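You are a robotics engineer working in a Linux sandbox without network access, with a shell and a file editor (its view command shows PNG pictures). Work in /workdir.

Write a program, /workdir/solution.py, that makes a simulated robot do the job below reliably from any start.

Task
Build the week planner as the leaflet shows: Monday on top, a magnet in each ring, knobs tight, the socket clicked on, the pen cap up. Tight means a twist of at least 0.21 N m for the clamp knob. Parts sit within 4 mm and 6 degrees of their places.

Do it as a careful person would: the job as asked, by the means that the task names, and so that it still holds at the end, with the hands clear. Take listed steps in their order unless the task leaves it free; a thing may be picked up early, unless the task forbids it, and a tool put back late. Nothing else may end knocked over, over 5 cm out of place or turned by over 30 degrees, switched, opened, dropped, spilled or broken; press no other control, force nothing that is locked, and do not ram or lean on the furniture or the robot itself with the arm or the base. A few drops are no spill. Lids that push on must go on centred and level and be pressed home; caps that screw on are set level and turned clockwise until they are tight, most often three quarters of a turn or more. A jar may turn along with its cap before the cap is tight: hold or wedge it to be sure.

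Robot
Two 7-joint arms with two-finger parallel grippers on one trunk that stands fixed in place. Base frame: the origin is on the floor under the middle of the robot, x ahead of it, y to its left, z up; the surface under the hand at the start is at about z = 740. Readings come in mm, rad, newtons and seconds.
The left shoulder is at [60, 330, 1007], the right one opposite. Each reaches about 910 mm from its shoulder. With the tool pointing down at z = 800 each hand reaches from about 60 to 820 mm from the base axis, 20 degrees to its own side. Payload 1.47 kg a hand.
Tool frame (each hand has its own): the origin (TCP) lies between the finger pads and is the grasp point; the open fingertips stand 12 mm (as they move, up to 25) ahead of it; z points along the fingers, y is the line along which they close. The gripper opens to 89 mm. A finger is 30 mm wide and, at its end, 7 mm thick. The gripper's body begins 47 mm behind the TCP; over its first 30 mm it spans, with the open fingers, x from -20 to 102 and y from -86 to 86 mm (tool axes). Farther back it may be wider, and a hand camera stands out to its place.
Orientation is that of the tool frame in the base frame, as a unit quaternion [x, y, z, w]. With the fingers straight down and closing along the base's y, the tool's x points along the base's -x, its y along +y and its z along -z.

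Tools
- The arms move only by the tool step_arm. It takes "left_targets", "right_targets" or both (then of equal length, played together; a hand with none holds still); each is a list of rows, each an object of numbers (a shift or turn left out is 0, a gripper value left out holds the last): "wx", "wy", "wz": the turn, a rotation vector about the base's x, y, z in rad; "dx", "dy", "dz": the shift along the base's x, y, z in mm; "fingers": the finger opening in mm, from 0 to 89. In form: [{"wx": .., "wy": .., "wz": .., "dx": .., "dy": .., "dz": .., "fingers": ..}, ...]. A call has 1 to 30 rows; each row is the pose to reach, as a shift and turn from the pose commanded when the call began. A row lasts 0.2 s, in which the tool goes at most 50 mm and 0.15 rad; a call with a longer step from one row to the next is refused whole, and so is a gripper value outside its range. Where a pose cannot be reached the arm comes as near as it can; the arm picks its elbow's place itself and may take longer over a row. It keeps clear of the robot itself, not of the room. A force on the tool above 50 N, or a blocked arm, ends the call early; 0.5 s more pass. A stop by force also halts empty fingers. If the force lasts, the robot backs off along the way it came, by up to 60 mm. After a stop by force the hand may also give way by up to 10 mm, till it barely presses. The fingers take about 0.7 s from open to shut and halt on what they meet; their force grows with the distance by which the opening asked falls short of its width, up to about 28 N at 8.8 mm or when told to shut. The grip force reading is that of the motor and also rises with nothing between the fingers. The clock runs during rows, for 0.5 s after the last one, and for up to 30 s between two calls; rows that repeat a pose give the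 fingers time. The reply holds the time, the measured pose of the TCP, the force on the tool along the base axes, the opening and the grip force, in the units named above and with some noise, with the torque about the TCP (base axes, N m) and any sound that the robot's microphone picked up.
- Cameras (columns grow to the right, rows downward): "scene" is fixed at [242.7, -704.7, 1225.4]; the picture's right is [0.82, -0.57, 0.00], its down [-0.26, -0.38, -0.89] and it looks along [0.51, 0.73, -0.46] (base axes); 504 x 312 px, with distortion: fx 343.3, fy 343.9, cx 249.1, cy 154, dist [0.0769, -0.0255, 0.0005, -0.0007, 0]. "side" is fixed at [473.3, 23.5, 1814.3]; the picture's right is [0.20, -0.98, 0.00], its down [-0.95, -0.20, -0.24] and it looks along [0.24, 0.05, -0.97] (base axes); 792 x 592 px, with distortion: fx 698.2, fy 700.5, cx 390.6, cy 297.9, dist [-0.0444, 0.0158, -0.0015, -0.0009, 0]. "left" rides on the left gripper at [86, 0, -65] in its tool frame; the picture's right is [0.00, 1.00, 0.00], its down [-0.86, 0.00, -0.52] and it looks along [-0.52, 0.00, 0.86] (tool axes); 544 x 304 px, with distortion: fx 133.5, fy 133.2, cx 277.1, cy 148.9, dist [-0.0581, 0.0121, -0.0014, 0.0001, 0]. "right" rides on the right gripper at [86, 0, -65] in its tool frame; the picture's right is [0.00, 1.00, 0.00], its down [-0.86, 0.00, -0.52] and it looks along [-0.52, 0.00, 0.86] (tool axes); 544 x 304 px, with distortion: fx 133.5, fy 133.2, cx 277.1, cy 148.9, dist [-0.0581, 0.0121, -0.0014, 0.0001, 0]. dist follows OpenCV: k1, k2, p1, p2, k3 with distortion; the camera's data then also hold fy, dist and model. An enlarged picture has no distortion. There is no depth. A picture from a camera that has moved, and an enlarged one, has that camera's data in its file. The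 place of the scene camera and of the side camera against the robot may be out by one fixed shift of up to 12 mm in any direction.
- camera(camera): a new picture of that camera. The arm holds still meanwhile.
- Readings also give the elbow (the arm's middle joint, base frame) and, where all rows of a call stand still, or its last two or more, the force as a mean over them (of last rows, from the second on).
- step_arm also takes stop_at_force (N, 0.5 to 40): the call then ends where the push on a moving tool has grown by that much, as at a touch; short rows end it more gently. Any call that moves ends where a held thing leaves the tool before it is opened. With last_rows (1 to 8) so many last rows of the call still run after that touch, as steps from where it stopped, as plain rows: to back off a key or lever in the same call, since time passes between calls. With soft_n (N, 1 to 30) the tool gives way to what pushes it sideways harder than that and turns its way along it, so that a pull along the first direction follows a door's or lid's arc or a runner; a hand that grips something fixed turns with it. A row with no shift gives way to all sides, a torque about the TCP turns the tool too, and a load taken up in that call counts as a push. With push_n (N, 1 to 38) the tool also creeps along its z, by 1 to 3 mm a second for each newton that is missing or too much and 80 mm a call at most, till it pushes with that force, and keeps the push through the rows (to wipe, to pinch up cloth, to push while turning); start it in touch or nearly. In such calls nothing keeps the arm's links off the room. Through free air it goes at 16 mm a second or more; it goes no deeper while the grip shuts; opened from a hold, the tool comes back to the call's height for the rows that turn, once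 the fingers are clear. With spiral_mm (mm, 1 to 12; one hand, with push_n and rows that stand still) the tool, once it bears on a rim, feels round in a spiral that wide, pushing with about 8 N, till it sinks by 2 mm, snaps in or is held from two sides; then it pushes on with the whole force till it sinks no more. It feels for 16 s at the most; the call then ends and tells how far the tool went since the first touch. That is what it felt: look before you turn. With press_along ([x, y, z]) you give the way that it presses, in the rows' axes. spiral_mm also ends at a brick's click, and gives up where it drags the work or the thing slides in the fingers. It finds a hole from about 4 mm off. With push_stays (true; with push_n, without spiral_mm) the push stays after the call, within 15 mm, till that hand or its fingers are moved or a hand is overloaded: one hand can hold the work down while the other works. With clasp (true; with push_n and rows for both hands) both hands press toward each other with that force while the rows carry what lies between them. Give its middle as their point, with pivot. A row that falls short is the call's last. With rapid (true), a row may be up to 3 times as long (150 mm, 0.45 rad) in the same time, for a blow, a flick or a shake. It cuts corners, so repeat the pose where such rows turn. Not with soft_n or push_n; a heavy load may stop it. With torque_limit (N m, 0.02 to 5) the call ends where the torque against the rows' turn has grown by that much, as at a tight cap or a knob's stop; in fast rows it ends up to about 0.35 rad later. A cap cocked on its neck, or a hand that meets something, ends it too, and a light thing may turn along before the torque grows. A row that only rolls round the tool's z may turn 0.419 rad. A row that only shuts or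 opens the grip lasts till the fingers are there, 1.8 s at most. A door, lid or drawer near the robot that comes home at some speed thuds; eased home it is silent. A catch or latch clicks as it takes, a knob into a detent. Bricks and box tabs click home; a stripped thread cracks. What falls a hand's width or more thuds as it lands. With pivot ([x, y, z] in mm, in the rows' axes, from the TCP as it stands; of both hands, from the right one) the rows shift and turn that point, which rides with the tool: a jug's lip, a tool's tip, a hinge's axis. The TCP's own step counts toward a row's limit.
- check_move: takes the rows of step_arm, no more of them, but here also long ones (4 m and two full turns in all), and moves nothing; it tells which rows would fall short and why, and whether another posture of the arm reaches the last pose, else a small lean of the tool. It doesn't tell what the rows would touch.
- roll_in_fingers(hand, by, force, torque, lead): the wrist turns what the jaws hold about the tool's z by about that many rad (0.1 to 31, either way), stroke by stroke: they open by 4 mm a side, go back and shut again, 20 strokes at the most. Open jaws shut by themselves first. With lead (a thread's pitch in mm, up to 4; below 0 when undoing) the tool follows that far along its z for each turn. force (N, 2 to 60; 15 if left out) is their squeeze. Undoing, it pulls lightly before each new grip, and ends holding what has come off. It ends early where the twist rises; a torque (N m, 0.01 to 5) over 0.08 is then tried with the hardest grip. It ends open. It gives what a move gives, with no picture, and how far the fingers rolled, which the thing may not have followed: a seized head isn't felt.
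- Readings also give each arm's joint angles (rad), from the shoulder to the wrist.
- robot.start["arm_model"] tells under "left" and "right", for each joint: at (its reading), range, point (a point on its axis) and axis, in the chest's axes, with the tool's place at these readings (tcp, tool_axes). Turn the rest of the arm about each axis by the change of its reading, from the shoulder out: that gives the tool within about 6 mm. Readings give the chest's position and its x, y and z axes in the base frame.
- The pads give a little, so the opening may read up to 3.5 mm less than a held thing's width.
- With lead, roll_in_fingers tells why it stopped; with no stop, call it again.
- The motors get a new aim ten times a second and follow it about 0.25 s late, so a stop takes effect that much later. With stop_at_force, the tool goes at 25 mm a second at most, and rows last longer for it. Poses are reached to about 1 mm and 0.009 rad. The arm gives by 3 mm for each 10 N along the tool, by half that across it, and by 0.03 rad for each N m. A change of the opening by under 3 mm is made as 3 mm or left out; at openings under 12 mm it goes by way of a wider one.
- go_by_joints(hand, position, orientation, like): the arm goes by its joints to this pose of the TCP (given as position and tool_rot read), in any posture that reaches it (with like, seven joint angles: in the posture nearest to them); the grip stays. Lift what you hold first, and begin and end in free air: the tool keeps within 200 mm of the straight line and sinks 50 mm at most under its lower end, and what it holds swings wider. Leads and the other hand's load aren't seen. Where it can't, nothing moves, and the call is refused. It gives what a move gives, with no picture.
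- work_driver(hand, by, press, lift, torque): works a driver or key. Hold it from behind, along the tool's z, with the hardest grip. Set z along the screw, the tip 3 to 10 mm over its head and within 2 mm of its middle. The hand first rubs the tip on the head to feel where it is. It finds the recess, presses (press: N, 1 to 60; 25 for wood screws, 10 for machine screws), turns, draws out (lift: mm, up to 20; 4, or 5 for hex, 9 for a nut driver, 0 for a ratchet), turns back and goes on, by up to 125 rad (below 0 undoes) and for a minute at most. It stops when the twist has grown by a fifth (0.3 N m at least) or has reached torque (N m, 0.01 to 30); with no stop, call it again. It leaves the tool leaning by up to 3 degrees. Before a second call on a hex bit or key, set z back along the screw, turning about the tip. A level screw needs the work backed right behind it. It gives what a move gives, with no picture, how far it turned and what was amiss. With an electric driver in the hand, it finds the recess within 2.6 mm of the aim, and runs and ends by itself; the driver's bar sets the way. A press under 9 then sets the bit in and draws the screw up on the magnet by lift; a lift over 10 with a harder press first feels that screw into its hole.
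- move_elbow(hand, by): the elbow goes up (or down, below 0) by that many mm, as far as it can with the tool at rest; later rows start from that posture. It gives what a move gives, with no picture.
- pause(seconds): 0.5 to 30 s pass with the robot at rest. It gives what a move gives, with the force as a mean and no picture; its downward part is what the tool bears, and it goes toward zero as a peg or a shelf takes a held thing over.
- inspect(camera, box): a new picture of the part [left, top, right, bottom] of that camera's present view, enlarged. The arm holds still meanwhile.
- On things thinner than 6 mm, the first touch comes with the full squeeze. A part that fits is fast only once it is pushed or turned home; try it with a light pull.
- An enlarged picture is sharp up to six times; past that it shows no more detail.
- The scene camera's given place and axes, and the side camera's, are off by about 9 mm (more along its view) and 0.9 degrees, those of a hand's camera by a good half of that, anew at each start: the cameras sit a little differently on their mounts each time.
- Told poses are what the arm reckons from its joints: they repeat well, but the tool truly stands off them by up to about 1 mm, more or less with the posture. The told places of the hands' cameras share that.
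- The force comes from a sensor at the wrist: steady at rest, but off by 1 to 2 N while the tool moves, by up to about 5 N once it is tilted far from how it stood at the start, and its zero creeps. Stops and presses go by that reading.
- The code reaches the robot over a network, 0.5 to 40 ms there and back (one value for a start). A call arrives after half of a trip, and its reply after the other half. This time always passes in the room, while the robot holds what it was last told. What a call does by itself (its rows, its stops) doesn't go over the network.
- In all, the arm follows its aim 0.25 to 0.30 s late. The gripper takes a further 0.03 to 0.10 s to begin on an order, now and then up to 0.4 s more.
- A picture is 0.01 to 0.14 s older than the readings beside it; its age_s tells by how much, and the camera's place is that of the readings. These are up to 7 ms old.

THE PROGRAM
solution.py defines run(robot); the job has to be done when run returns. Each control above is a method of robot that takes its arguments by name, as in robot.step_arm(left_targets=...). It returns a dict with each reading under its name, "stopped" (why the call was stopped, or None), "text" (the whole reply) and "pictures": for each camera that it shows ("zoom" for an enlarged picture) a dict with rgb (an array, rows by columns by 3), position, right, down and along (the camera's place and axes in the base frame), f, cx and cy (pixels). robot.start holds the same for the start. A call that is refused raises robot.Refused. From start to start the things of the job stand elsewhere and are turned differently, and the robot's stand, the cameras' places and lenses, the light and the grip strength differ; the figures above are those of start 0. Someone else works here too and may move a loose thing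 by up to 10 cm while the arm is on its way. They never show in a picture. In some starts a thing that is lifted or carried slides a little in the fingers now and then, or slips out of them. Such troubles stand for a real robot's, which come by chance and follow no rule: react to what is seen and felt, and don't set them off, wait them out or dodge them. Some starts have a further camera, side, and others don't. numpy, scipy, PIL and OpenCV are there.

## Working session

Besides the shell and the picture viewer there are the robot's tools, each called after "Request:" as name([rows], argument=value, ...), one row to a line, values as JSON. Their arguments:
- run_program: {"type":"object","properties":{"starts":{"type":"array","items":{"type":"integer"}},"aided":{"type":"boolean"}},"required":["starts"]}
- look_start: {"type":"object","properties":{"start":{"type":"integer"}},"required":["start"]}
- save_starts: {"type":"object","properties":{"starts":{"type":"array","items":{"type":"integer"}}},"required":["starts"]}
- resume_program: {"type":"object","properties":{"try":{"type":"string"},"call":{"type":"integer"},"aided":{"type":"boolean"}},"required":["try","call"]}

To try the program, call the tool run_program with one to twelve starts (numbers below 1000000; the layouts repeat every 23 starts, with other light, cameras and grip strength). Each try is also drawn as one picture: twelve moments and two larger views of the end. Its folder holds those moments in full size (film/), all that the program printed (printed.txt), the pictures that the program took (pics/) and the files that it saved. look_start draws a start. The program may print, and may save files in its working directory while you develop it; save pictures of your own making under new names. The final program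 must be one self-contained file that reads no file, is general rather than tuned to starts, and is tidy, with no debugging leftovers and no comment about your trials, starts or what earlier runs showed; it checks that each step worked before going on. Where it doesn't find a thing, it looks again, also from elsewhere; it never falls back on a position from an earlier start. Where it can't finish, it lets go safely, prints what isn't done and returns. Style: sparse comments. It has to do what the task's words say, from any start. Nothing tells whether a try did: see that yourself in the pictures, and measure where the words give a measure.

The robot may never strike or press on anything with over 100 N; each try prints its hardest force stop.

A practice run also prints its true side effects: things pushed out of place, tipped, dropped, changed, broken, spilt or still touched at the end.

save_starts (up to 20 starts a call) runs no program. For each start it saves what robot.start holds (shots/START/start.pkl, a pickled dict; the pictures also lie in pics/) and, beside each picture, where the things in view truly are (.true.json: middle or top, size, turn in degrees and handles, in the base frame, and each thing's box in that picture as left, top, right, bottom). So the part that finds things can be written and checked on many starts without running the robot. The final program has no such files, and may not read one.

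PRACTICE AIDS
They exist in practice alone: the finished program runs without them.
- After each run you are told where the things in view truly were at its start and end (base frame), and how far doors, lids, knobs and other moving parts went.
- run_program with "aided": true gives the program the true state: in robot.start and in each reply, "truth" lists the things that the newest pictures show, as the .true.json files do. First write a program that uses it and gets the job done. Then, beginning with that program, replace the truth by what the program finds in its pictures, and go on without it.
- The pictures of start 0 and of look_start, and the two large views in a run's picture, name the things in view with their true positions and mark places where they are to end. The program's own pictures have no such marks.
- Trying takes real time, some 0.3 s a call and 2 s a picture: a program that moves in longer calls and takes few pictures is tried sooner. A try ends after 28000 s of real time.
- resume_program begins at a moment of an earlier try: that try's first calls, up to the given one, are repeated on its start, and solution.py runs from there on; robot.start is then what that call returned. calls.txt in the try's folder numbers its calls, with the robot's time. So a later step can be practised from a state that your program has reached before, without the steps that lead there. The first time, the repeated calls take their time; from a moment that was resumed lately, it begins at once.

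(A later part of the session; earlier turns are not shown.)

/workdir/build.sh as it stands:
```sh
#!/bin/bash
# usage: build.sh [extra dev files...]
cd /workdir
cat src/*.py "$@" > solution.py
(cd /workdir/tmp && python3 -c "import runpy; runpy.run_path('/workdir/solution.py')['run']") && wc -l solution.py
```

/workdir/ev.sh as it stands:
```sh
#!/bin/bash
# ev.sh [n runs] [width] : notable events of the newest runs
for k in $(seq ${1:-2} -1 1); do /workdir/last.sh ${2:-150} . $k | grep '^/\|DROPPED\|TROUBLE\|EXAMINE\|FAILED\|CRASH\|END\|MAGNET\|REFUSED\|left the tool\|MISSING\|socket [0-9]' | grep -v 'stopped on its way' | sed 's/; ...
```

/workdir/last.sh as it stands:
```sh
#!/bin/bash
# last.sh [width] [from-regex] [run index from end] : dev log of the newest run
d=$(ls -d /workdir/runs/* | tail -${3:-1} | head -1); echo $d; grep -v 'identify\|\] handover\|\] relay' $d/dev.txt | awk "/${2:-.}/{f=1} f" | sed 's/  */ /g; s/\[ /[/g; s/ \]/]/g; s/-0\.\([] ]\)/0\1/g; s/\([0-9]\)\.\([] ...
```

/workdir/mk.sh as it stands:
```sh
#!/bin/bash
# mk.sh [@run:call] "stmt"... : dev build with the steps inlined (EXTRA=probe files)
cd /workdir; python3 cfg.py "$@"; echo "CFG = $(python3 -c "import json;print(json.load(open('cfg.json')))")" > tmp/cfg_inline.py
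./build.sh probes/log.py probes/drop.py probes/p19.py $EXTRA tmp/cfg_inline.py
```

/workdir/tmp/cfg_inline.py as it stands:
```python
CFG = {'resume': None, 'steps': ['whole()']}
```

```bash
cd /workdir && cat src/i_job.py
```

```text
# ---------------------------------------------------------------- the job

KNOB_TORQUE, MAGNET_PRESS, SOCKET_PRESS, STRIP_WEIGHT = 0.3, 2.5, 40.0, 0.7
MAGNET_MISSES = (2.7, 2.9, 3.1, 3.3, 3.5, 3.7, 3.9)
FINAL_X = 735.0
SIDES = (('right', 1), ('left', -1))


class Job(Handler):
    def __init__(self, robot):
        super().__init__(Room(robot))
        self.base, self.rail = Part('base', base_kind()), Part('head rail', rail_kind())
        self.posts = self.several('post', post_kind(), 2)
        self.strips = [Part(f'{day} strip', strip_kind(colour)) for day, colour in DAYS.items()]
        self.knobs, self.magnets = self.several('knob', knob_kind(), 2), self.several('magnet', magnet_kind(), 5)
        self.eraser, self.socket = Part('eraser', eraser_kind()), Part('socket', socket_kind())
        self.pen = Part('pen', pen_kind())
        self.rings, self.vain_grips = {}, 0
        self.room.parts = [self.base, self.rail, *self.posts, *self.strips, self.pen, self.socket, *self.magnets,
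                           self.eraser, *self.knobs]

    @staticmethod
    def several(name, kind, count):
        return [Part(name, kind) for _ in range(count)]

    def place_base(self):
        """Draws the base near and squares it, so that both hands reach all of the finished planner."""
        base = self.base
        small = [*self.magnets, *self.knobs, self.socket, self.eraser]
        fixed = Boxes.join([self.room.boxes([base, *small]), self.room.fixtures['rack'], self.room.fixtures['leaflet']])
        zone = Boxes.spanning([(-140, 140), (-66, 60), (0, 40)])

        def in_the_way(T):
            return [part for part in small if part.pose is not None and zone.at(T).clearance(part.boxes) < 10]

        def cost(T):
            squeeze = 30 - base.shape.boxes.at(T).clearance(fixed)
            stretch = max(np.hypot(T[0, 3] - 40, abs(T[1, 3]) + 210) - 644, 0)
            return len(in_the_way(T)) + abs(T[0, 3] - 624) / 30 + abs(T[1, 3]) / 80 + (squeeze / 12) ** 2 + stretch

        goal = min((frame((x, y, TABLE), about(Z, -90)) for x in range(616, 641, 8) for y in range(-20, 130, 8)), key=cost)
        self.reserved = Boxes.spanning([(-150, 150), (-75, 200), (0, 40)]).at(goal)
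        for part in in_the_way(goal):
            self.move_aside(part)
        spot = Spot([goal], 35 * Z)
        if not Planner(self.room, base).direct(self.here(base), spot):
            ways = [(base.centre[0] - 690) * np.array([-1, slope, 0]) for slope in (0, -0.2, 0.2, -0.4, 0.4)]
            way = max(ways, key=lambda way: min(base.boxes.at(frame(s * way)).clearance(fixed, 20) for s in (0.3, 0.6, 1)))
            self.reserved = Boxes.join([self.reserved, zone.at(base.pose)])
            for part in in_the_way(shifted(base.pose, way)):
                self.move_aside(part)
            self.rake(way)
        self.set_down(base, self.bring(base, spot))

    def rake(self, way):
        """Drags the base nearer with the fingertips hooked behind its ridge."""
        base, opening = self.base, 60
        for pitch, arm in itertools.product((30, 40, 50), self.room.arms):
            R, behind = tool_axes(90, pitch), 45 + 13 * np.tan(np.radians(pitch))
            hook = frame((0, behind, RIDGE_TOP - 13) - R @ (-16, 0, fingertip(opening)), R)
            tool, obstacles = base.pose @ hook, arm.obstacles()
            poses = [shifted(tool, 50 * Z), tool, shifted(tool, way)]
            if gripper_boxes(opening).at(tool).clearance(obstacles) > 2 and len(arm.postures(poses, obstacles)[1]):
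                self.make_way(arm.other, base.centre)
                arm.travel(poses[0], poses[1:], opening=opening)
                self.look_at(arm, base)
                if not arm.line(base.pose @ hook, 5, stop_at_force=6):
                    arm.shift(way, 8, stop_at_force=20)
                arm.shift(5 * base.pose[:3, 1])
                arm.shift(50 * Z)
                base.put(shifted(base.pose, way))
                return self.survey()
        raise Trouble('the base is out of reach')

    def site(self, x, y, z, R=np.eye(3)):
        return self.base.pose @ frame((x, y, z), R)

    def fit_in(self, part, goal, depth, **options):
        if part.is_at(goal, 3):
            return part.put(part.pose, self.base)
        berth = self.insert(part, goal, depth, **options)
        self.let_go(part, berth, self.base)
        self.confirm(berth.arm.other, part)

    def stand_post(self, side):
        goal = self.site(side * HOLE_X, RIDGE_Y, POST_FOOT, about(Z, 90 + 90 * side))
        self.fit_in(self.nearest(self.posts, goal[:3, 3]), goal, RIDGE_TOP - POST_FOOT)

    def slide_strip(self, level):
        height = RIDGE_TOP + level * STRIP_HEIGHT
        self.fit_in(self.strips[level], self.site(0, RIDGE_Y, height), POST_FOOT + POST_BODY - height)

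    def lay_rail(self):
        self.fit_in(self.rail, self.site(0, RIDGE_Y, POST_FOOT + POST_BODY), POST_LENGTH - POST_BODY)

    def screw_knob(self, side):
        """Sets a knob on its stud, centres the fingers on it and turns it till it is tight."""
        goal = self.site(side * STUD_X, RIDGE_Y, RAIL_TOP)
        knob, depth = self.nearest(self.knobs, goal[:3, 3]), POST_FOOT + POST_LENGTH - RAIL_TOP
        berth = self.insert(knob, goal, depth, lambda hold: hold.tool[2, 2] < -0.999, slack=depth - 3.5)
        arm = berth.arm
        self.park(arm.other)
        knob.put(knob.pose, self.base)
        arm.grip(berth.opening)
        axis = Sighting(knob.kind, knob.pose, [self.view_of(arm, knob)], (1.5, 1.5, 0.3, 0.3, 0.3, 0)).pose[:2, 3]
        knob.put(berth.pose, self.base)
        for _ in range(9):
            centred = frame((*axis, goal[2, 3] + 5 + fingertip(30)), tool_axes(heading(arm.aim[:3, 0]), 0))
            arm.line(centred, 5, stop_at_force=8)
            reply = self.room.call('roll_in_fingers', hand=arm.hand, by=8.5, torque=KNOB_TORQUE, lead=1.25)['text']
            arm.aim = arm.pose
            if 'rose to the torque' in reply or 'shut on nothing' in reply:
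                break
        self.let_go(knob, berth, self.base)
        if 'shut on nothing' in reply:
            knob.put(None)
            raise Trouble('the knob has fallen off')
        if 'rose to the torque' not in reply:
            raise DeadEnd('the knob does not get tight')
        self.confirm(arm, knob)

    def push_back(self):
        """Slides the planner back from the table's edge, over which a small part that slips would roll."""
        base, fixtures, back = self.base, self.room.fixtures, self.base.pose[:3, 1]
        planner = [part for part in self.room.parts if part is base or part.rides(base)]
        others = Boxes.join([fixtures['rack'], fixtures['leaflet'], self.room.boxes(planner)])
        free = itertools.takewhile(lambda d: base.boxes.at(frame(d * back)).clearance(others) > 12,
                                   np.arange(30, FINAL_X - base.centre[0], 10))
        way = max(free, default=0) * back
        for pitch, arm in itertools.product((70, 60, 80), self.room.arms if way.any() else ()):
            R, obstacles = tool_axes(90, pitch), arm.obstacles(planner)
            tool = self.site(*((0, 1, RIDGE_TOP) - R @ (3, 0, fingertip(89))), R)
            poses = [backed(tool), tool, shifted(tool, way)]
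            if gripper_boxes(89).at(poses[2]).clearance(obstacles) > 5 and len(arm.postures(poses, obstacles)[1]):
                self.make_way(arm.other, base.centre)
                arm.travel(poses[0], poses[1:2], opening=89)
                arm.line(backed(tool, 10))
                arm.line(poses[2], 4, stop_at_force=25)
                base.put(shifted(base.pose, max((arm.pose - tool)[:3, 3] @ back, 0) * back))
                arm.line(backed(arm.aim))
                self.watch(arm, placed(base.pose, base.kind.inner), unit(back - Z), [base], dips=(45, 60))
                return self.look_at(arm, base)

    def nearest(self, parts, point):
        loose = [part for part in parts if part.pose is not None and not part.rides(self.base)]
        if not loose:
            raise Trouble(f'no {parts[0].name} is to be seen')
        return min(loose, key=lambda part: np.linalg.norm(part.centre - point))

    def find_rings(self):
        """Looks at the planner from the front for where the rings are printed."""
        arm, faces = self.room.left, [placed(strip.pose, strip.kind.inner[:20]) for strip in self.strips]
        self.make_way(arm.other, self.base.centre)
        self.watch(arm, np.vstack(faces), self.base.pose[:3, 1], self.strips)
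        view = self.view_on_site(arm, None, np.vstack([grown(strip, strip.pose, 15) for strip in self.strips]))
        places = np.arange(-85, 85, 0.5)
        centres = np.array([[(x, -3, STRIP_HEIGHT / 2 + z) for x in places] for z in np.arange(-2, 2.1, 0.5)])
        for level, strip in enumerate(self.strips):
            def light(radius):
                points = placed(strip.pose, circle(radius, 0)[:, [0, 2, 1]] + centres.reshape(-1, 1, 3))
                return sample(view.image, view.project(points)).sum(2)

            contrast = np.percentile(np.minimum(light(10), light(14)) / light(12), 35, axis=1)
            contrast = contrast.reshape(centres.shape[:2]).max(0) - 1
            x = places[contrast.argmax()]
            if contrast.max() < 0.02 + contrast[np.abs(places - x) > 4].max():
                raise Trouble(f'the ring on the {strip.name} is not to be seen')
            self.rings[level] = frame((x, -3, STRIP_HEIGHT / 2), about(X, 90))
        for level, strip in enumerate(self.strips):
            strip.shape.loop(placed(self.rings[level], circle(12, 0)), -Y).done()

    def stick_magnet(self, level):
        """Sets a magnet on its ring; one that settles off the middle is plucked off and set again."""
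        strip, aim = self.strips[level], self.rings[level]
        magnet = self.nearest(self.magnets, (strip.pose @ aim)[:3, 3])
        for allowed in MAGNET_MISSES:
            berth = self.offer(magnet, level, aim)
            arm, ring = berth.arm, strip.pose @ self.rings[level]
            magnet.put(shifted(magnet.pose, (ring - magnet.pose)[:3, 3]), self.base)
            arm.grip(berth.opening)
            views, ring = [self.follow_base(arm, magnet, placed(ring, circle(70, 0)))], strip.pose @ self.rings[level]
            sighting = Sighting(magnet.kind, ring, views, (3, 3, 0.7, 0.5, 0.5, 0), ring[:3, :3])
            seen = sighting.quality > 0.08
            miss = seen * flattened((sighting.pose - ring)[:3, 3], ring[:3, 2])
            magnet.put(shifted(magnet.pose, miss), self.base)
            if seen and np.linalg.norm(miss) < allowed:
                return arm.line(backed(arm.aim), 20)
            aim = inverse(strip.pose) @ shifted(strip.pose @ aim, -0.4 * np.clip(miss, -3, 3))
            self.pluck(magnet, berth)
            self.put_away(arm, magnet)
        raise DeadEnd('the magnet does not stay in its ring')

    def offer(self, magnet, level, aim):
        """Brings a magnet to a strip, in a fresh grip each time, till it clings; failing that, it is just pressed on."""
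        strip, least = self.strips[level], 0.15 + 0.4 * STRIP_WEIGHT * (len(DAYS) - level)
        while True:
            ring = strip.pose @ aim
            out, poses = ring[:3, 2], [ring @ spin for spin in magnet.kind.spins[6::12]]
            berth = self.bring(magnet, Spot(poses, 35 * out, lambda hold: hold.tool[2, 2] < -0.95))
            arm, seat = berth.arm, inverse(strip.pose) @ berth.pose
            for _ in range(min(level + 1, 3)):
                self.follow_base(arm, magnet, placed(ring, circle(70, 0)))
                rest, borne = self.touch_on(magnet, strip.pose @ seat)
                self.vain_grips *= borne < least
                if borne >= least or self.vain_grips >= 7:
                    self.press_on(arm, out, rest, MAGNET_PRESS if borne < max(least, 1.2) else 0.2, 0.5)
                    return berth
                self.snatch(arm, out)
            self.vain_grips += 1
            self.put_away(arm, magnet)

    def touch_on(self, magnet, seat):
        """Sets a held magnet against its strip and lifts it a little; gives the force at rest and the weight then borne."""
        magnet.check_held()
        arm, out = magnet.carrier, seat[:3, 2]
        arm.line(shifted(seat @ inverse(magnet.offset), 7 * out), 8, stop_at_force=3)
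        rest = arm.weigh()[0]
        self.press_on(arm, out, rest, 0.9, 0.8)
        arm.shift(1.3 * Z + 0.6 * out)
        force = arm.weigh()[0] - rest
        arm.shift(-1.0 * Z)
        return rest, -force[2] - max(force @ out, 0)

    @staticmethod
    def press_on(arm, out, rest, push, step):
        for _ in np.arange(0, 14, step):
            if (arm.wrench[0] - rest) @ out < push:
                arm.shift(-step * out)

    def pluck(self, magnet, berth):
        """Takes hold of a magnet on the planner again and pulls it off."""
        arm, out = berth.arm, magnet.pose[:3, 2]
        arm.shift(flattened((magnet.pose @ magnet.hold.tool - arm.aim)[:3, 3], out), 5, stop_at_force=5)
        arm.grip(4)
        if not magnet.hold.fits(arm.width):
            self.let_go(magnet, berth)
            magnet.put(None)
            raise Trouble('the magnet has fallen off')
        magnet.put(magnet.pose, arm)
        magnet.looks = None
        self.snatch(arm, out)

    @staticmethod
    def snatch(arm, out):
        """Draws a magnet back too quickly for the planner to follow."""
        arm.shift(9 * out, 30)
        arm.shift(21 * out)

    def stow_eraser(self):
        self.fit_in(self.eraser, self.site(*POCKET, POCKET_FLOOR), PLATE_TOP - POCKET_FLOOR)

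    def fit_socket(self):
        socket, goal, snaps = self.socket, self.site(*SOCKET_STUD, PLATE_TOP), self.room.snaps
        if not socket.is_at(goal, 8):
            berth = self.insert(socket, goal, 8, slack=7.3)
            if self.room.snaps == snaps and (socket.pose - goal)[2, 3] < 2:
                berth.arm.shift(berth.spot.lift, 8)
                socket.regrip(socket.pose @ socket.kind.lookalikes[1])
                raise Trouble('the socket is upside down')
            self.let_go(socket, berth, self.base)
        self.confirm(self.click_socket(), socket)

    def click_socket(self):
        """Presses the socket home with a fingertip on either side of its rim; tells which arm did."""
        top, opening, snaps = self.site(*SOCKET_STUD, SOCKET_TOP), 15, self.room.snaps
        for pitch, roll, arm in itertools.product((15, 25, 35), (0, 180), self.room.arms[::-1]):
            R = tool_axes(90, pitch) @ about(Z, roll)
            edge = np.array([16 if roll else -16, 0, fingertip(opening)])
            tool, obstacles = top @ frame(-R @ edge, R), arm.obstacles([self.socket])
            poses = [backed(shifted(tool, 15 * Z), 40), shifted(tool, 15 * Z), shifted(tool, -10 * Z)]
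            if gripper_boxes(opening).at(tool).clearance(obstacles) > 8 and len(arm.postures(poses, obstacles)[1]):
                break
        else:
            raise DeadEnd('no hand can press on the socket')
        self.make_way(arm.other, top[:3, 3])
        arm.travel(poses[0], poses[1:], opening=opening)
        arm.line(poses[1], 10)
        rest = arm.weigh()[0]
        arm.line(tool, 3, stop_at_force=4)
        offsets = list(SEARCH)
        for _ in range(60):
            push, tip = (arm.wrench[0] - rest)[2], placed(arm.pose, edge) - top[:3, 3]
            bottomed = push > SOCKET_PRESS or push > SOCKET_PRESS / 2 and tip[2] < 1
            if self.room.snaps > snaps or tip[2] < -5 or not offsets:
                break
            arm.shift(np.r_[(offsets.pop(0) if bottomed else offsets[0]) - tip[:2], -1.5 * (push < SOCKET_PRESS)], 1.5)
        arm.line(poses[1], 5)
        arm.line(poses[0])
        arm.grip(60)
        if self.room.snaps == snaps:
            raise Trouble('the socket has not clicked on')
        return arm

    def stand_pen(self):
        self.fit_in(self.pen, self.site(*SOCKET_STUD, PEN_FLOOR), SOCKET_TOP - PEN_FLOOR)

    def steps(self):
        yield 'finding the parts', self.start
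        yield 'placing the base', self.place_base
        yield from ((f'the {name} post', self.stand_post, side) for name, side in SIDES)
        yield from ((f'the {day} strip', self.slide_strip, level) for level, day in enumerate(DAYS))
        yield 'the head rail', self.lay_rail
        yield from ((f'the {name} knob', self.screw_knob, side) for name, side in SIDES)
        yield 'finding the rings', self.find_rings
        yield 'pushing the planner back', self.push_back
        yield from ((f'the {day} magnet', self.stick_magnet, level) for level, day in reversed(list(enumerate(DAYS))))
        yield 'the eraser', self.stow_eraser
        yield 'the socket', self.fit_socket
        yield 'the pen', self.stand_pen


def run(robot):
    job = Job(robot)
    steps = list(job.steps())
    try:
        while steps:
            job.attempt(*steps[0][1:])
            steps.pop(0)
        print('The week planner is built.')
    except (Trouble, DeadEnd) as reason:
        print(f'Stopped, as {reason}. Not done: ' + ', '.join(name for name, *_ in steps) + '.')
    finally:
        job.stand_clear()
```

```bash
cd /workdir && cat d2.sh
```

```text
#!/bin/bash
# d2.sh layouts... : dry runs on two cores
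export OMP_NUM_THREADS=1 OPENBLAS_NUM_THREADS=1; cd /workdir
printf '%s\n' "$@" | xargs -P 2 -I{} sh -c 'python3 dry.py {} 2>&1 | tail -5' | cut -c1-600
```

```bash
cd /workdir; ./mk.sh "whole()"; cat probes/log.py | head -150 | cut -c1-220; cat probes/p19.py | cut -c1-200
```

```text
2518 solution.py


import pickle, os, time, traceback
LOG = []
_out = open('dev.txt', 'w')
np.set_printoptions(suppress=True, linewidth=200, precision=2, legacy='1.25')
CALLS = [0]
def say(*a):
    print(f'[{CALLS[0]}]', *a, file=_out); _out.flush()
def xyz(T): return np.r_[T[:3,3],np.degrees(turn_vector(T[:3,:3]))]
_call = Room.call
def call(self, control, **k):
    try: r = _call(self, control, **k)
    except Trouble as e:
        say('REFUSED', control, {a: np.round(b, 2) for a, b in k.items() if a in ('position', 'like')}, self.readings.get(k.get('hand', 'left') + '_joint angles'), str(e)[:200]); CALLS[0] += 1; raise
    CALLS[0] += 1
    if r.get('truth') and control == 'inspect': TRUTH['things'] = r['truth']['things'] if isinstance(r['truth'], dict) else r['truth']
    extra = [l for l in r['text'].split('\n') if not l.startswith(('t:', 'left_', 'right_', 'chest', 'left joints', 'right joints')) and 'joints allow' not in l and 'stops so far' not in l] if control not in ('inspect', 
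    if (r.get('stopped') or extra) and not (len(extra) == 1 and 'as much as was asked' in extra[0]): say('  ~', control, ' | '.join(extra).replace('the force on the tool changed by as much as was asked; the commanded pos
    return r
Room.call = call
_picture = Arm.picture
def picture(self, points=None, least=91):
    v = _picture(self, points, least); v.index = len(LOG)
    if len(LOG) > 20: settle(LOG[-20])
    LOG.append(dict(rgb=cv2.imencode('.jpg', np.ascontiguousarray(v.rgb), [cv2.IMWRITE_JPEG_QUALITY, 97, cv2.IMWRITE_JPEG_SAMPLING_FACTOR, cv2.IMWRITE_JPEG_SAMPLING_FACTOR_444])[1].tobytes(), f=v.f, cx=v.centre[0], cy=v.
    return v
Arm.picture = picture
_sighting = Sighting.__init__
def sighting(self, kind, guess, views, sigma, *a, **k):
    _sighting(self, kind, guess, views, sigma, *a, **k)
    if not QUIET[0]:
        name = NAMES.get(id(kind))
        for v in views: LOG[v.index]['fits'].append((name, guess, self.pose, sigma, a))
        say('  see', name, [v.index for v in views], 'q %.2f s %.2f n %d mm %.2f' % (self.quality, self.fit.score, self.fit.count, self.mismatch), 'd', placed(self.pose, kind.shape.middle) - placed(guess, kind.shape.midd
Sighting.__init__ = sighting
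QUIET, NAMES, TAG = [False], {}, ['']
_identify = Handler.identify
def identify(self, parts, former, views):
    QUIET[0] = True; t0 = time.time()
    lost = [p for p in parts if p.pose is None]
    try: return _identify(self, parts, former, views)
    finally:
        QUIET[0] = False
        say('found', views[0].index, views[-1].index, round(time.time() - t0, 1), '; '.join(f'{p.name[:4]} ' + ('MISSING' if p.pose is None else str(p.centre.round().astype(int))) for p in lost))
Handler.identify = identify
_examine = Handler.examine
def examine(self, part):
    a, t0 = part.pose, time.time(); FALLEN.clear(); _examine(self, part)
    for s in FALLEN:
        for v in s.views: LOG[v.index]['fits'].append((NAMES.get(id(part.kind)), a, s.pose, None, ()))
        was = part.pose; part.put(s.pose)
        say('EXAMINE', part.name, was is not None, part.centre.round(), 'up', part.pose[2, :3].round(2), 'moved', np.round(gap(a, part.pose)), 'q', [round(s.quality, 2)], [v.index for v in s.views], truly(part), 'mm %.2f
FALLEN, _fallen = [], fallen_sighting
def fallen_sighting(*a): FALLEN.append(_fallen(*a)); return FALLEN[-1]
Handler.examine = examine
_gone = Handler.gone
def gone(self, part, views):
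    QUIET[0] = True
    try: return _gone(self, part, views)
    finally: QUIET[0] = False
Handler.gone = gone
def traced(cls, name, show):
    f = getattr(cls, name)
    def g(self, *a, **k):
        t0 = time.time(); r = f(self, *a, **k); say(name, show(self, r, *a), '%.1fs' % (time.time() - t0)); return r
    setattr(cls, name, g)
def pose_words(T):
    z = T[:3, 2]; return f'{T[:3,3].round().astype(int)} z{z.round(2)} x{T[:3,0].round(1)}'
def leg_words(legs): return ' + '.join(f'{l.take.arm.hand} c{l.cost:.1f} h{l.take.hold.tool[:3,3].round()} o{l.take.opening} {pose_words(l.take.pose @ l.take.grasp)} -> {pose_words(l.leave.pose @ l.leave.grasp)}' for l i
traced(Planner, 'relay', lambda s, r, *a: s.part.name + ' ' + leg_words(r)); traced(Planner, 'handover', lambda s, r, *a: s.part.name + ' ' + leg_words(r))
_take = Handler.take
def take(self, part, leg):
    say('TAKE', part.name, leg_words([leg])); _take(self, part, leg); say('  held', leg.take.arm.width, truly(part))
Handler.take = take
TRUTH = {}
def truly(part):
    word = part.name.split()[-1]
    things = [t for t in TRUTH.get('things', []) if word in t['name']]
    if not things or part.pose is None: return ''
    mid = np.array([0, 0, 20.]) if word == 'base' else part.shape.middle
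    c = placed(part.pose, mid); t = min(things, key=lambda t: np.linalg.norm(t['centre'] - c))
    return f"true{(t['centre'] - c).round(1)} y{t['yaw']:.0f} t{t['tilt']}"
_lower = Handler.lower
def lower(part, goal, *a, **k):
    arm = part.carrier; _line = arm.line; rec = []
    def line(T, *a, **k):
        s = _line(T, *a, **k); rec.append((xyz(inverse(goal) @ part.pose), arm.wrench)); return s
    arm.line = line
    try: return _lower(part, goal, *a, **k)
    finally:
        del arm.line
        rest = rec[0][1]; W = np.array([(w - rest).ravel() for _, w in rec[1:]])
        say('  lower end', rec[-1][0].round(1), 'F', W[-1].round(1), 'steps', len(rec), 'maxlat %.1f maxT %.2f' % (np.abs(W[:, :2]).max(), np.abs(W[:, 3:]).max()), 'Fz', ' '.join('%.0f:%.0f' % (p[2], (w[0] - rest[0]) @ g
Handler.lower = staticmethod(lower)
_line_up = Handler.line_up
def line_up(self, part, seat):
    r = _line_up(self, part, seat); say('  lined', r, truly(part), 'base', truly(self.base)); return r
Handler.line_up = line_up
_confirm = Handler.confirm
def confirm(self, arm, part):
    try: return _confirm(self, arm, part)
    finally: say('  CONFIRM', part.name, truly(part), 'base', truly(self.base))
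Handler.confirm = confirm
_fit = Fit.__init__
def fit(self, shots, guess, sigma, *a, **k):
    _fit(self, shots, guess, sigma, *a, **k)
    if shots[0][0].spacing == 2.5:
        v = shots[0][1]; c = k.get('pivot'); c = guess[:3, 3] if c is None else c
        LOG[v.index]['built'] = ({k: x for k, x in vars(shots[0][0]).items() if k not in ('boxes', 'rows')}, self.pose)
        say('  site', v.index, 'q %.2f n %d' % (self.score, self.count), 'd', placed(self.pose @ inverse(guess), c) - c, np.degrees(turn_vector(self.pose[:3,:3] @ guess[:3,:3].T)), 'eye', v.eye.round())
Fit.__init__ = fit
_trouble = Trouble.__init__
def trouble(self, *a): _trouble(self, *a); say('TROUBLE', str(self)[:150])
Trouble.__init__ = trouble
def settle(p):
    v = p.pop('view', None)
    if v: p['blockers'] = vars(v.blockers); p['pose2'] = v.pose; p['shade'] = v.shade
def save():
    for p in LOG: settle(p)
    pickle.dump(LOG, open('log.pkl', 'wb'))
def cube(c, r): return np.array(c) + r * np.array(list(itertools.product((-1, 1), repeat=3)))
def plain(job, v):
    if isinstance(v, Part): return ('@part', job.room.parts.index(v))
    if isinstance(v, Arm): return ('@arm', v.hand)
    if isinstance(v, Boxes): return ('@boxes', vars(v))
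    if isinstance(v, Hold): return ('@hold', vars(v))
    if isinstance(v, dict): return {k: plain(job, x) for k, x in v.items()}
    if isinstance(v, list): return [plain(job, x) for x in v]
    return v
def live(job, v):
    if isinstance(v, tuple) and len(v) == 2 and isinstance(v[0], str) and v[0][0] == '@':
        return job.room.parts[v[1]] if v[0] == '@part' else getattr(job.room, v[1]) if v[0] == '@arm' else Hold(**v[1]) if v[0] == '@hold' else Boxes(**v[1])
    if isinstance(v, dict): return {k: live(job, x) for k, x in v.items()}
    if isinstance(v, list): return [live(job, x) for x in v]
    return v
def state(job):
    drop = ('room', 'robot', 'kind', 'shape', 'chain', 'lens', 'readings', 'arms', 'steps', 'attempt')
    return [(o, {k: v for k, v in vars(o).items() if k not in drop}) for o in [job, job.room, *job.room.arms, *job.room.parts]]
def checkpoint(job, name):
    st = {k: v for k, v in START[0].items() if k != 'truth'}; st['pictures'] = {h: dict(st['pictures'][h], rgb=np.zeros(st['pictures'][h]['rgb'].shape[:2] + (0,))) for h in ('left', 'right')}
    pickle.dump((CALLS[0], st, {k: v for k, v in job.room.readings.items() if k not in ('pictures', 'truth')}, [plain(job, d) for o, d in state(job)]), open(f'ck_{CALLS[0]}.pkl', 'wb'))
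    pass
START, T0 = [None], time.time()
def make_job(robot, resume=None):
    if resume:
        CALLS[0], st, readings, states = pickle.load(open(f'/workdir/runs/{resume[0]}/ck_{resume[1]}.pkl', 'rb'))
        class Shim:
            start = st
            def __getattr__(s, n): return getattr(robot, n)
import json
CREEP, _touch, HELD = [], Job.touch_on, [None]
def touch_on(self, magnet, seat):
    arm = magnet.carrier; out = seat[:3, 2]; W = []
    def weigh(): w = Arm.weigh(arm); W.append((w[0], (magnet.pose - seat)[:3, 3])); return w
    arm.weigh = weigh
    try: R = _touch(self, magnet, seat); r = R[1] > 0.15 + 0.28 * round(5 - (seat[2, 3] - 795) / 30)
    finally: del arm.weigh
    f, d = W[1][0] - W[0][0], W[1][1]
    CREEP.append('%s%s g%.1f F%.1f,%.1f' % ('' if magnet.hold is HELD[0] else arm.hand[0].upper() + '%.0f' % magnet.hold.tool[2, 3], 'ON' if r else '-', d @ out, f @ out, f[2]) + (' P%.1f,%.1f' % ((ar
    if time.time() - T0 > LIMIT[0]: raise RuntimeError('time')
    return R
Job.touch_on, LIMIT = touch_on, [1e9]
_follow = Handler.follow_base
def follow(self, arm, part, points):
    v = _follow(self, arm, part, points)
    if CREEP and part.carrier is not arm:
        level = min(self.rings, key=lambda l: abs(self.strips[l].centre[2] - part.centre[2])); ring = self.strips[level].pose @ self.rings[level]; t = ''
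        m, s = (min((t for t in TRUTH.get('things', []) if w in t['name']), key=lambda t: np.linalg.norm(t['centre'] - ring[:3, 3]), default=None) for w in ('magnet', 'strip'))
        if m and s: t = f"{((m['centre'] - ring[:3, 3]) - (s['centre'] - self.strips[level].centre)).round(1)} t{m['tilt']}"
        say('  MAGNET', level, *CREEP, t, 'base', truly(self.base)); CREEP.clear()
    return v
Handler.follow_base = follow
def fussy(n, limit):
    global MAGNET_MISSES; LIMIT[0] = limit
    MAGNET_MISSES = (0,) * n + MAGNET_MISSES
_click = Job.click_socket
def click(self):
    rec = []
    def c(*a, **k): r = Room.call(self.room, *a, **k); rec.append(max((a.wrench[0][2], a.pose[2, 3]) for a in self.room.arms)); return r
    self.room.call = c
    try: return _click(self)
    finally: del self.room.call; say('  socket', self.room.snaps, ' '.join('%.0f:%.1f' % (f, z - TABLE) for f, z in rec if f > 3))
Job.click_socket = click
def crash(): say('CRASH', ' | '.join(l.strip() for l in traceback.format_exc().split('\n') if '~~' not in l and '^^' not in l)[-500:])
def main(robot):
    global Job
    cfg = CFG
    job = make_job(robot, cfg.get('resume')); N = int(os.getcwd().split('start')[-1]); S = list(job.steps()); attempt = job.attempt
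    def logged(step, *a):
        i = next(i for i, s in enumerate(S) if s[1:] == (step, *a))
        say('STEP', i, S[i][0], 't', round(job.room.readings['t']), 'real', round(time.time() - T0)); attempt(step, *a); checkpoint(job, '')
    job.attempt = logged
    def go(*ix):
        for i in ix: job.attempt(*S[i][1:])
    def whole(first=0):
        global Job
        real, Job, job.steps = Job, lambda robot: job, lambda: S[first:]
        try: src_run(robot)
        finally: Job = real
        say('END t', round(job.room.readings['t']), 'real', round(time.time() - T0))
    def once(*ix):
        for i in ix:
            try: S[i][1](*S[i][2:])
            except (Trouble, DeadEnd): [job.free_hand(a) for a in job.room.arms]
    def tolerant(first=0):
        for i in range(first, len(S)):
            try: go(i)
            except (Trouble, DeadEnd) as e:
                say('FAILED', i, e); print('FAILED', i, e)
                if i < 10: break
                job.recover()
        job.stand_clear(); say('END t', round(job.room.readings['t']), 'real', round(time.time() - T0))
    for line in cfg['steps']:
        try: exec(line, dict(globals(), job=job, N=N, go=go, whole=whole, tolerant=tolerant, once=once))
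        except Exception: crash()
```

Request:
run_program(starts=[2015,2018], aided=true)

```text
start 2015: the program ran to its end; ended at 2004 s after 1495 calls; force stops 0; side effects: none; picture: runs/071_start2015/film.png
truly, at the start (base frame, mm): planner base middle [748.0, 31.0, 760.0], turned -105.0 degrees; grooved post middle [719.0, -170.0, 751.0], turned -92.0 degrees; grooved post middle [753.0, -218.0, 751.0], turned -88.0 degrees; head rail middle [700.0, -272.0, 750.0], turned 2.0 degrees; day strip middle [729.0, 356.0, 759.0], turned -90.0 degrees; pin magnet middle [603.0, 171.0, 751.0], turned -81.0 degrees; day strip middle [573.0, 326.0, 755.0], turned -96.0 degrees; pin magnet middle [623.0, 55.0, 751.0], turned -108.0 degrees; day strip middle [781.0, 393.0, 755.0], turned -88.0 degrees; pin magnet middle [552.0, 89.0, 751.0], turned -116.0 degrees; day strip middle [637.0, 354.0, 759.0], turned -96.0 degrees; pin magnet middle [606.0, -69.0, 751.0], turned -62.0 degrees; day strip middle [680.0, 355.0, 759.0], turned -90.0 degrees; pin magnet middle [535.0, -62.0, 751.0], turned -102.0 degrees; planner pen middle [825.0, 320.0, 751.0], turned -180.0 degrees; mini eraser middle [779.0, -375.0, 753.0], turned -3.0 degrees
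truly, at the end (base frame, mm): planner base middle [719.0, 2.0, 760.0], turned -91.0 degrees; grooved post middle [736.0, -113.0, 856.0], turned 88.0 degrees; grooved post middle [742.0, 117.0, 856.0], turned -92.0 degrees; head rail middle [739.0, 1.0, 944.0], turned 89.0 degrees; day strip middle [739.0, 2.0, 795.0], turned -91.0 degrees; pin magnet middle [726.0, 40.0, 825.0], turned -91.0 degrees; day strip middle [739.0, 2.0, 825.0], turned -91.0 degrees; pin magnet middle [724.0, -32.0, 796.0], turned 89.0 degrees; day strip middle [739.0, 1.0, 855.0], turned -91.0 degrees; pin magnet middle [725.0, 3.0, 886.0], turned -91.0 degrees; day strip middle [739.0, 1.0, 885.0], turned -91.0 degrees; pin magnet middle [723.0, -70.0, 856.0], turned -91.0 degrees; day strip middle [739.0, 2.0, 915.0], turned -91.0 degrees; pin magnet middle [723.0, -34.0, 914.0], turned -91.0 degrees; planner pen middle [681.0, -110.0, 835.0], turned -62.0 degrees; mini eraser middle [690.0, 62.0, 761.0], turned 89.0 degrees
The week planner is built.

start 2018: the program ran to its end; ended at 1534 s after 992 calls; force stops 0; side effects: none; picture: runs/071_start2018/film.png
truly, at the start (base frame, mm): planner base middle [749.0, 69.0, 760.0], turned -94.0 degrees; grooved post middle [712.0, -163.0, 751.0], turned -91.0 degrees; grooved post middle [662.0, -217.0, 751.0], turned -87.0 degrees; head rail middle [754.0, -284.0, 750.0], turned 0.0 degrees; day strip middle [716.0, 355.0, 759.0], turned -90.0 degrees; pin magnet middle [606.0, 119.0, 751.0], turned -66.0 degrees; day strip middle [540.0, 353.0, 755.0], turned -79.0 degrees; pin magnet middle [649.0, 157.0, 751.0], turned -74.0 degrees; day strip middle [771.0, 370.0, 755.0], turned -91.0 degrees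; pin magnet middle [609.0, -27.0, 751.0], turned -95.0 degrees; day strip middle [623.0, 330.0, 759.0], turned -93.0 degrees; pin magnet middle [577.0, 31.0, 751.0], turned -61.0 degrees; day strip middle [658.0, 340.0, 759.0], turned -90.0 degrees; pin magnet middle [582.0, -76.0, 751.0], turned -63.0 degrees; planner pen middle [825.0, 320.0, 751.0], turned -180.0 degrees; mini eraser middle [812.0, -345.0, 753.0], turned -30.0 degrees
truly, at the end (base frame, mm): planner base middle [726.0, 12.0, 760.0], turned -93.0 degrees; grooved post middle [740.0, -103.0, 856.0], turned 87.0 degrees; grooved post middle [752.0, 126.0, 856.0], turned -94.0 degrees; head rail middle [746.0, 11.0, 944.0], turned 87.0 degrees; day strip middle [746.0, 11.0, 795.0], turned -93.0 degrees; pin magnet middle [643.0, -400.0, 752.0], turned -96.0 degrees; day strip middle [746.0, 11.0, 825.0], turned -93.0 degrees; pin magnet middle [583.0, -400.0, 752.0], turned -163.0 degrees; day strip middle [746.0, 11.0, 855.0], turned -93.0 degrees; pin magnet middle [732.0, 13.0, 885.0], turned 87.0 degrees; day strip middle [746.0, 11.0, 885.0], turned -93.0 degrees; pin magnet middle [730.0, -24.0, 915.0], turned -92.0 degrees; day strip middle [746.0, 12.0, 915.0], turned -93.0 degrees; pin magnet middle [523.0, -320.0, 752.0], turned -94.0 degrees; planner pen middle [825.0, 320.0, 751.0], turned -180.0 degrees; mini eraser middle [812.0, -345.0, 753.0], turned -30.0 degrees
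```

```bash
cd /workdir; ./ev.sh 2 400 | ./sq | cut -c1-330 | head -70; cat runs/071_start2018/printed.txt | tail
```

```text
/workdir/runs/071_start2015
[763] ~ stopped in row 3 (left hand): the held thing left the tool
[885] MAGNET 4 L33- g-1.9 F0.4,-0.8 - g-2.0 F0.6,-0.9 - g-1.6 F0.2,-0.6 L33ON g-2.0 F0.3,-1.3 P0.5,-1.0 [-10.9 -0.6 -1.1] t90 base true[0.1 -1.5 -0.2] y-91 t0
[918] MAGNET 3 L33ON g0.3 F0.2,-1.8 P0.4,-0.7 [-11 0.9 0.9] t91 base true[-0.1 -0.9 -0.2] y-91 t0
[1116] MAGNET 2 L33- g-0.2 F0.4,0.1 - g-0.4 F0.5,0.3 - g-0.9 F0.1,0.1 L33- g-1.2 F0.2,0.0 - g-1.4 F0.5,0.1 - g-1.5 F0.4,-0.1 L33ON g-1.3 F0.3,-1.9 P0.2,-1.6 [-11.3 -0.1 0.9] t90 base true[0.5 -0.6 -0.2] y-91 t0
[1232] MAGNET 1 L33- g1.0 F0.2,0.4 - g1.2 F0.3,-0.3 L33- g0.0 F0.2,0.2 ON g0.0 F0.4,-3.5 P-0.0,-2.8 [-11.8 0.4 0] t90 base true[-0.7 -0.6 -0.2] y-91 t0
[1240] TROUBLE the magnet is not where it was
[1267] EXAMINE magnet True [544 18 751] up [0 0 1] moved [1 105] q [0.64] [178, 179, 180] true[-0.6 -0.3 0.7] y-123 t0 mm 0.30 13s
[1300] MAGNET 0 L33ON g-0.1 F0.2,-2.9 P1.0,-1.9 [-11.2 0.4 0.9] t90 base true[-0.2 -0.5 -0.2] y-91 t0
[1436] socket 1 4:100.2 6:99.7 6:99.4 8:99.3 10:99.0 11:98.9 12:98.8 14:98.6 15:98.3 16:98.2 18:97.2 18:97.1 21:96.9 22:96.6 23:96.2 24:96.2 26:96.0 23:92.4
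[1495] END t 2004 real 2359
/workdir/runs/071_start2018
[166] EXAMINE base True [706 64 761] up [0 0 1] moved [1 0] q [0.66] [46, 47, 48] true[0.4 -0.4 -0.7] y-94 t0 mm 0.30 11s
[179] EXAMINE magnet True [583 -400 751] up [0 0 1] moved [23 180] q [0.57] [49, 50, 51] true[0.4 0.2 0.7] y-163 t0 mm 0.30 17s
[858] MAGNET 4 L33- g-1.4 F2.2,-1.6 ON g-0.6 F0.7,-1.3 P0.7,-0.4 [-11.3 0.3 -0.1] t90 base true[0.1 -1.3 -0.3] y-93 t0
[989] MAGNET 3 R33- g-0.9 F0.9,-0.1 - g-0.7 F0.7,-0.2 - g-0.4 F0.4,-0.2 R33ON g0.3 F0.3,-1.5 P0.2,-1.4 [-11.1 0.9 -0.1] t90 base true[0.2 -0.3 -0.3] y-93 t0
[990] TROUBLE the right arm has no way to [523 -320 833]
[990] TROUBLE the right arm cannot get out of the way
[990] TROUBLE the right arm has no way to [610 -250 1020]
[990] TROUBLE the right arm has no way to [600 80 1020]
[992] TROUBLE the right arm cannot get out of the way
[992] CRASH File "solution.py", line 2290, in sighting | _sighting(self, kind, guess, views, sigma, *a, **k) | File "solution.py", line 1238, in __init__ | self.fit = Fit([(kind.shape, view) for view in views], guess, sigma, not self.mirrors and kind.colour, axes, pivot) | File "solution.py", line 2366, in fit | _fit(self, shots
```

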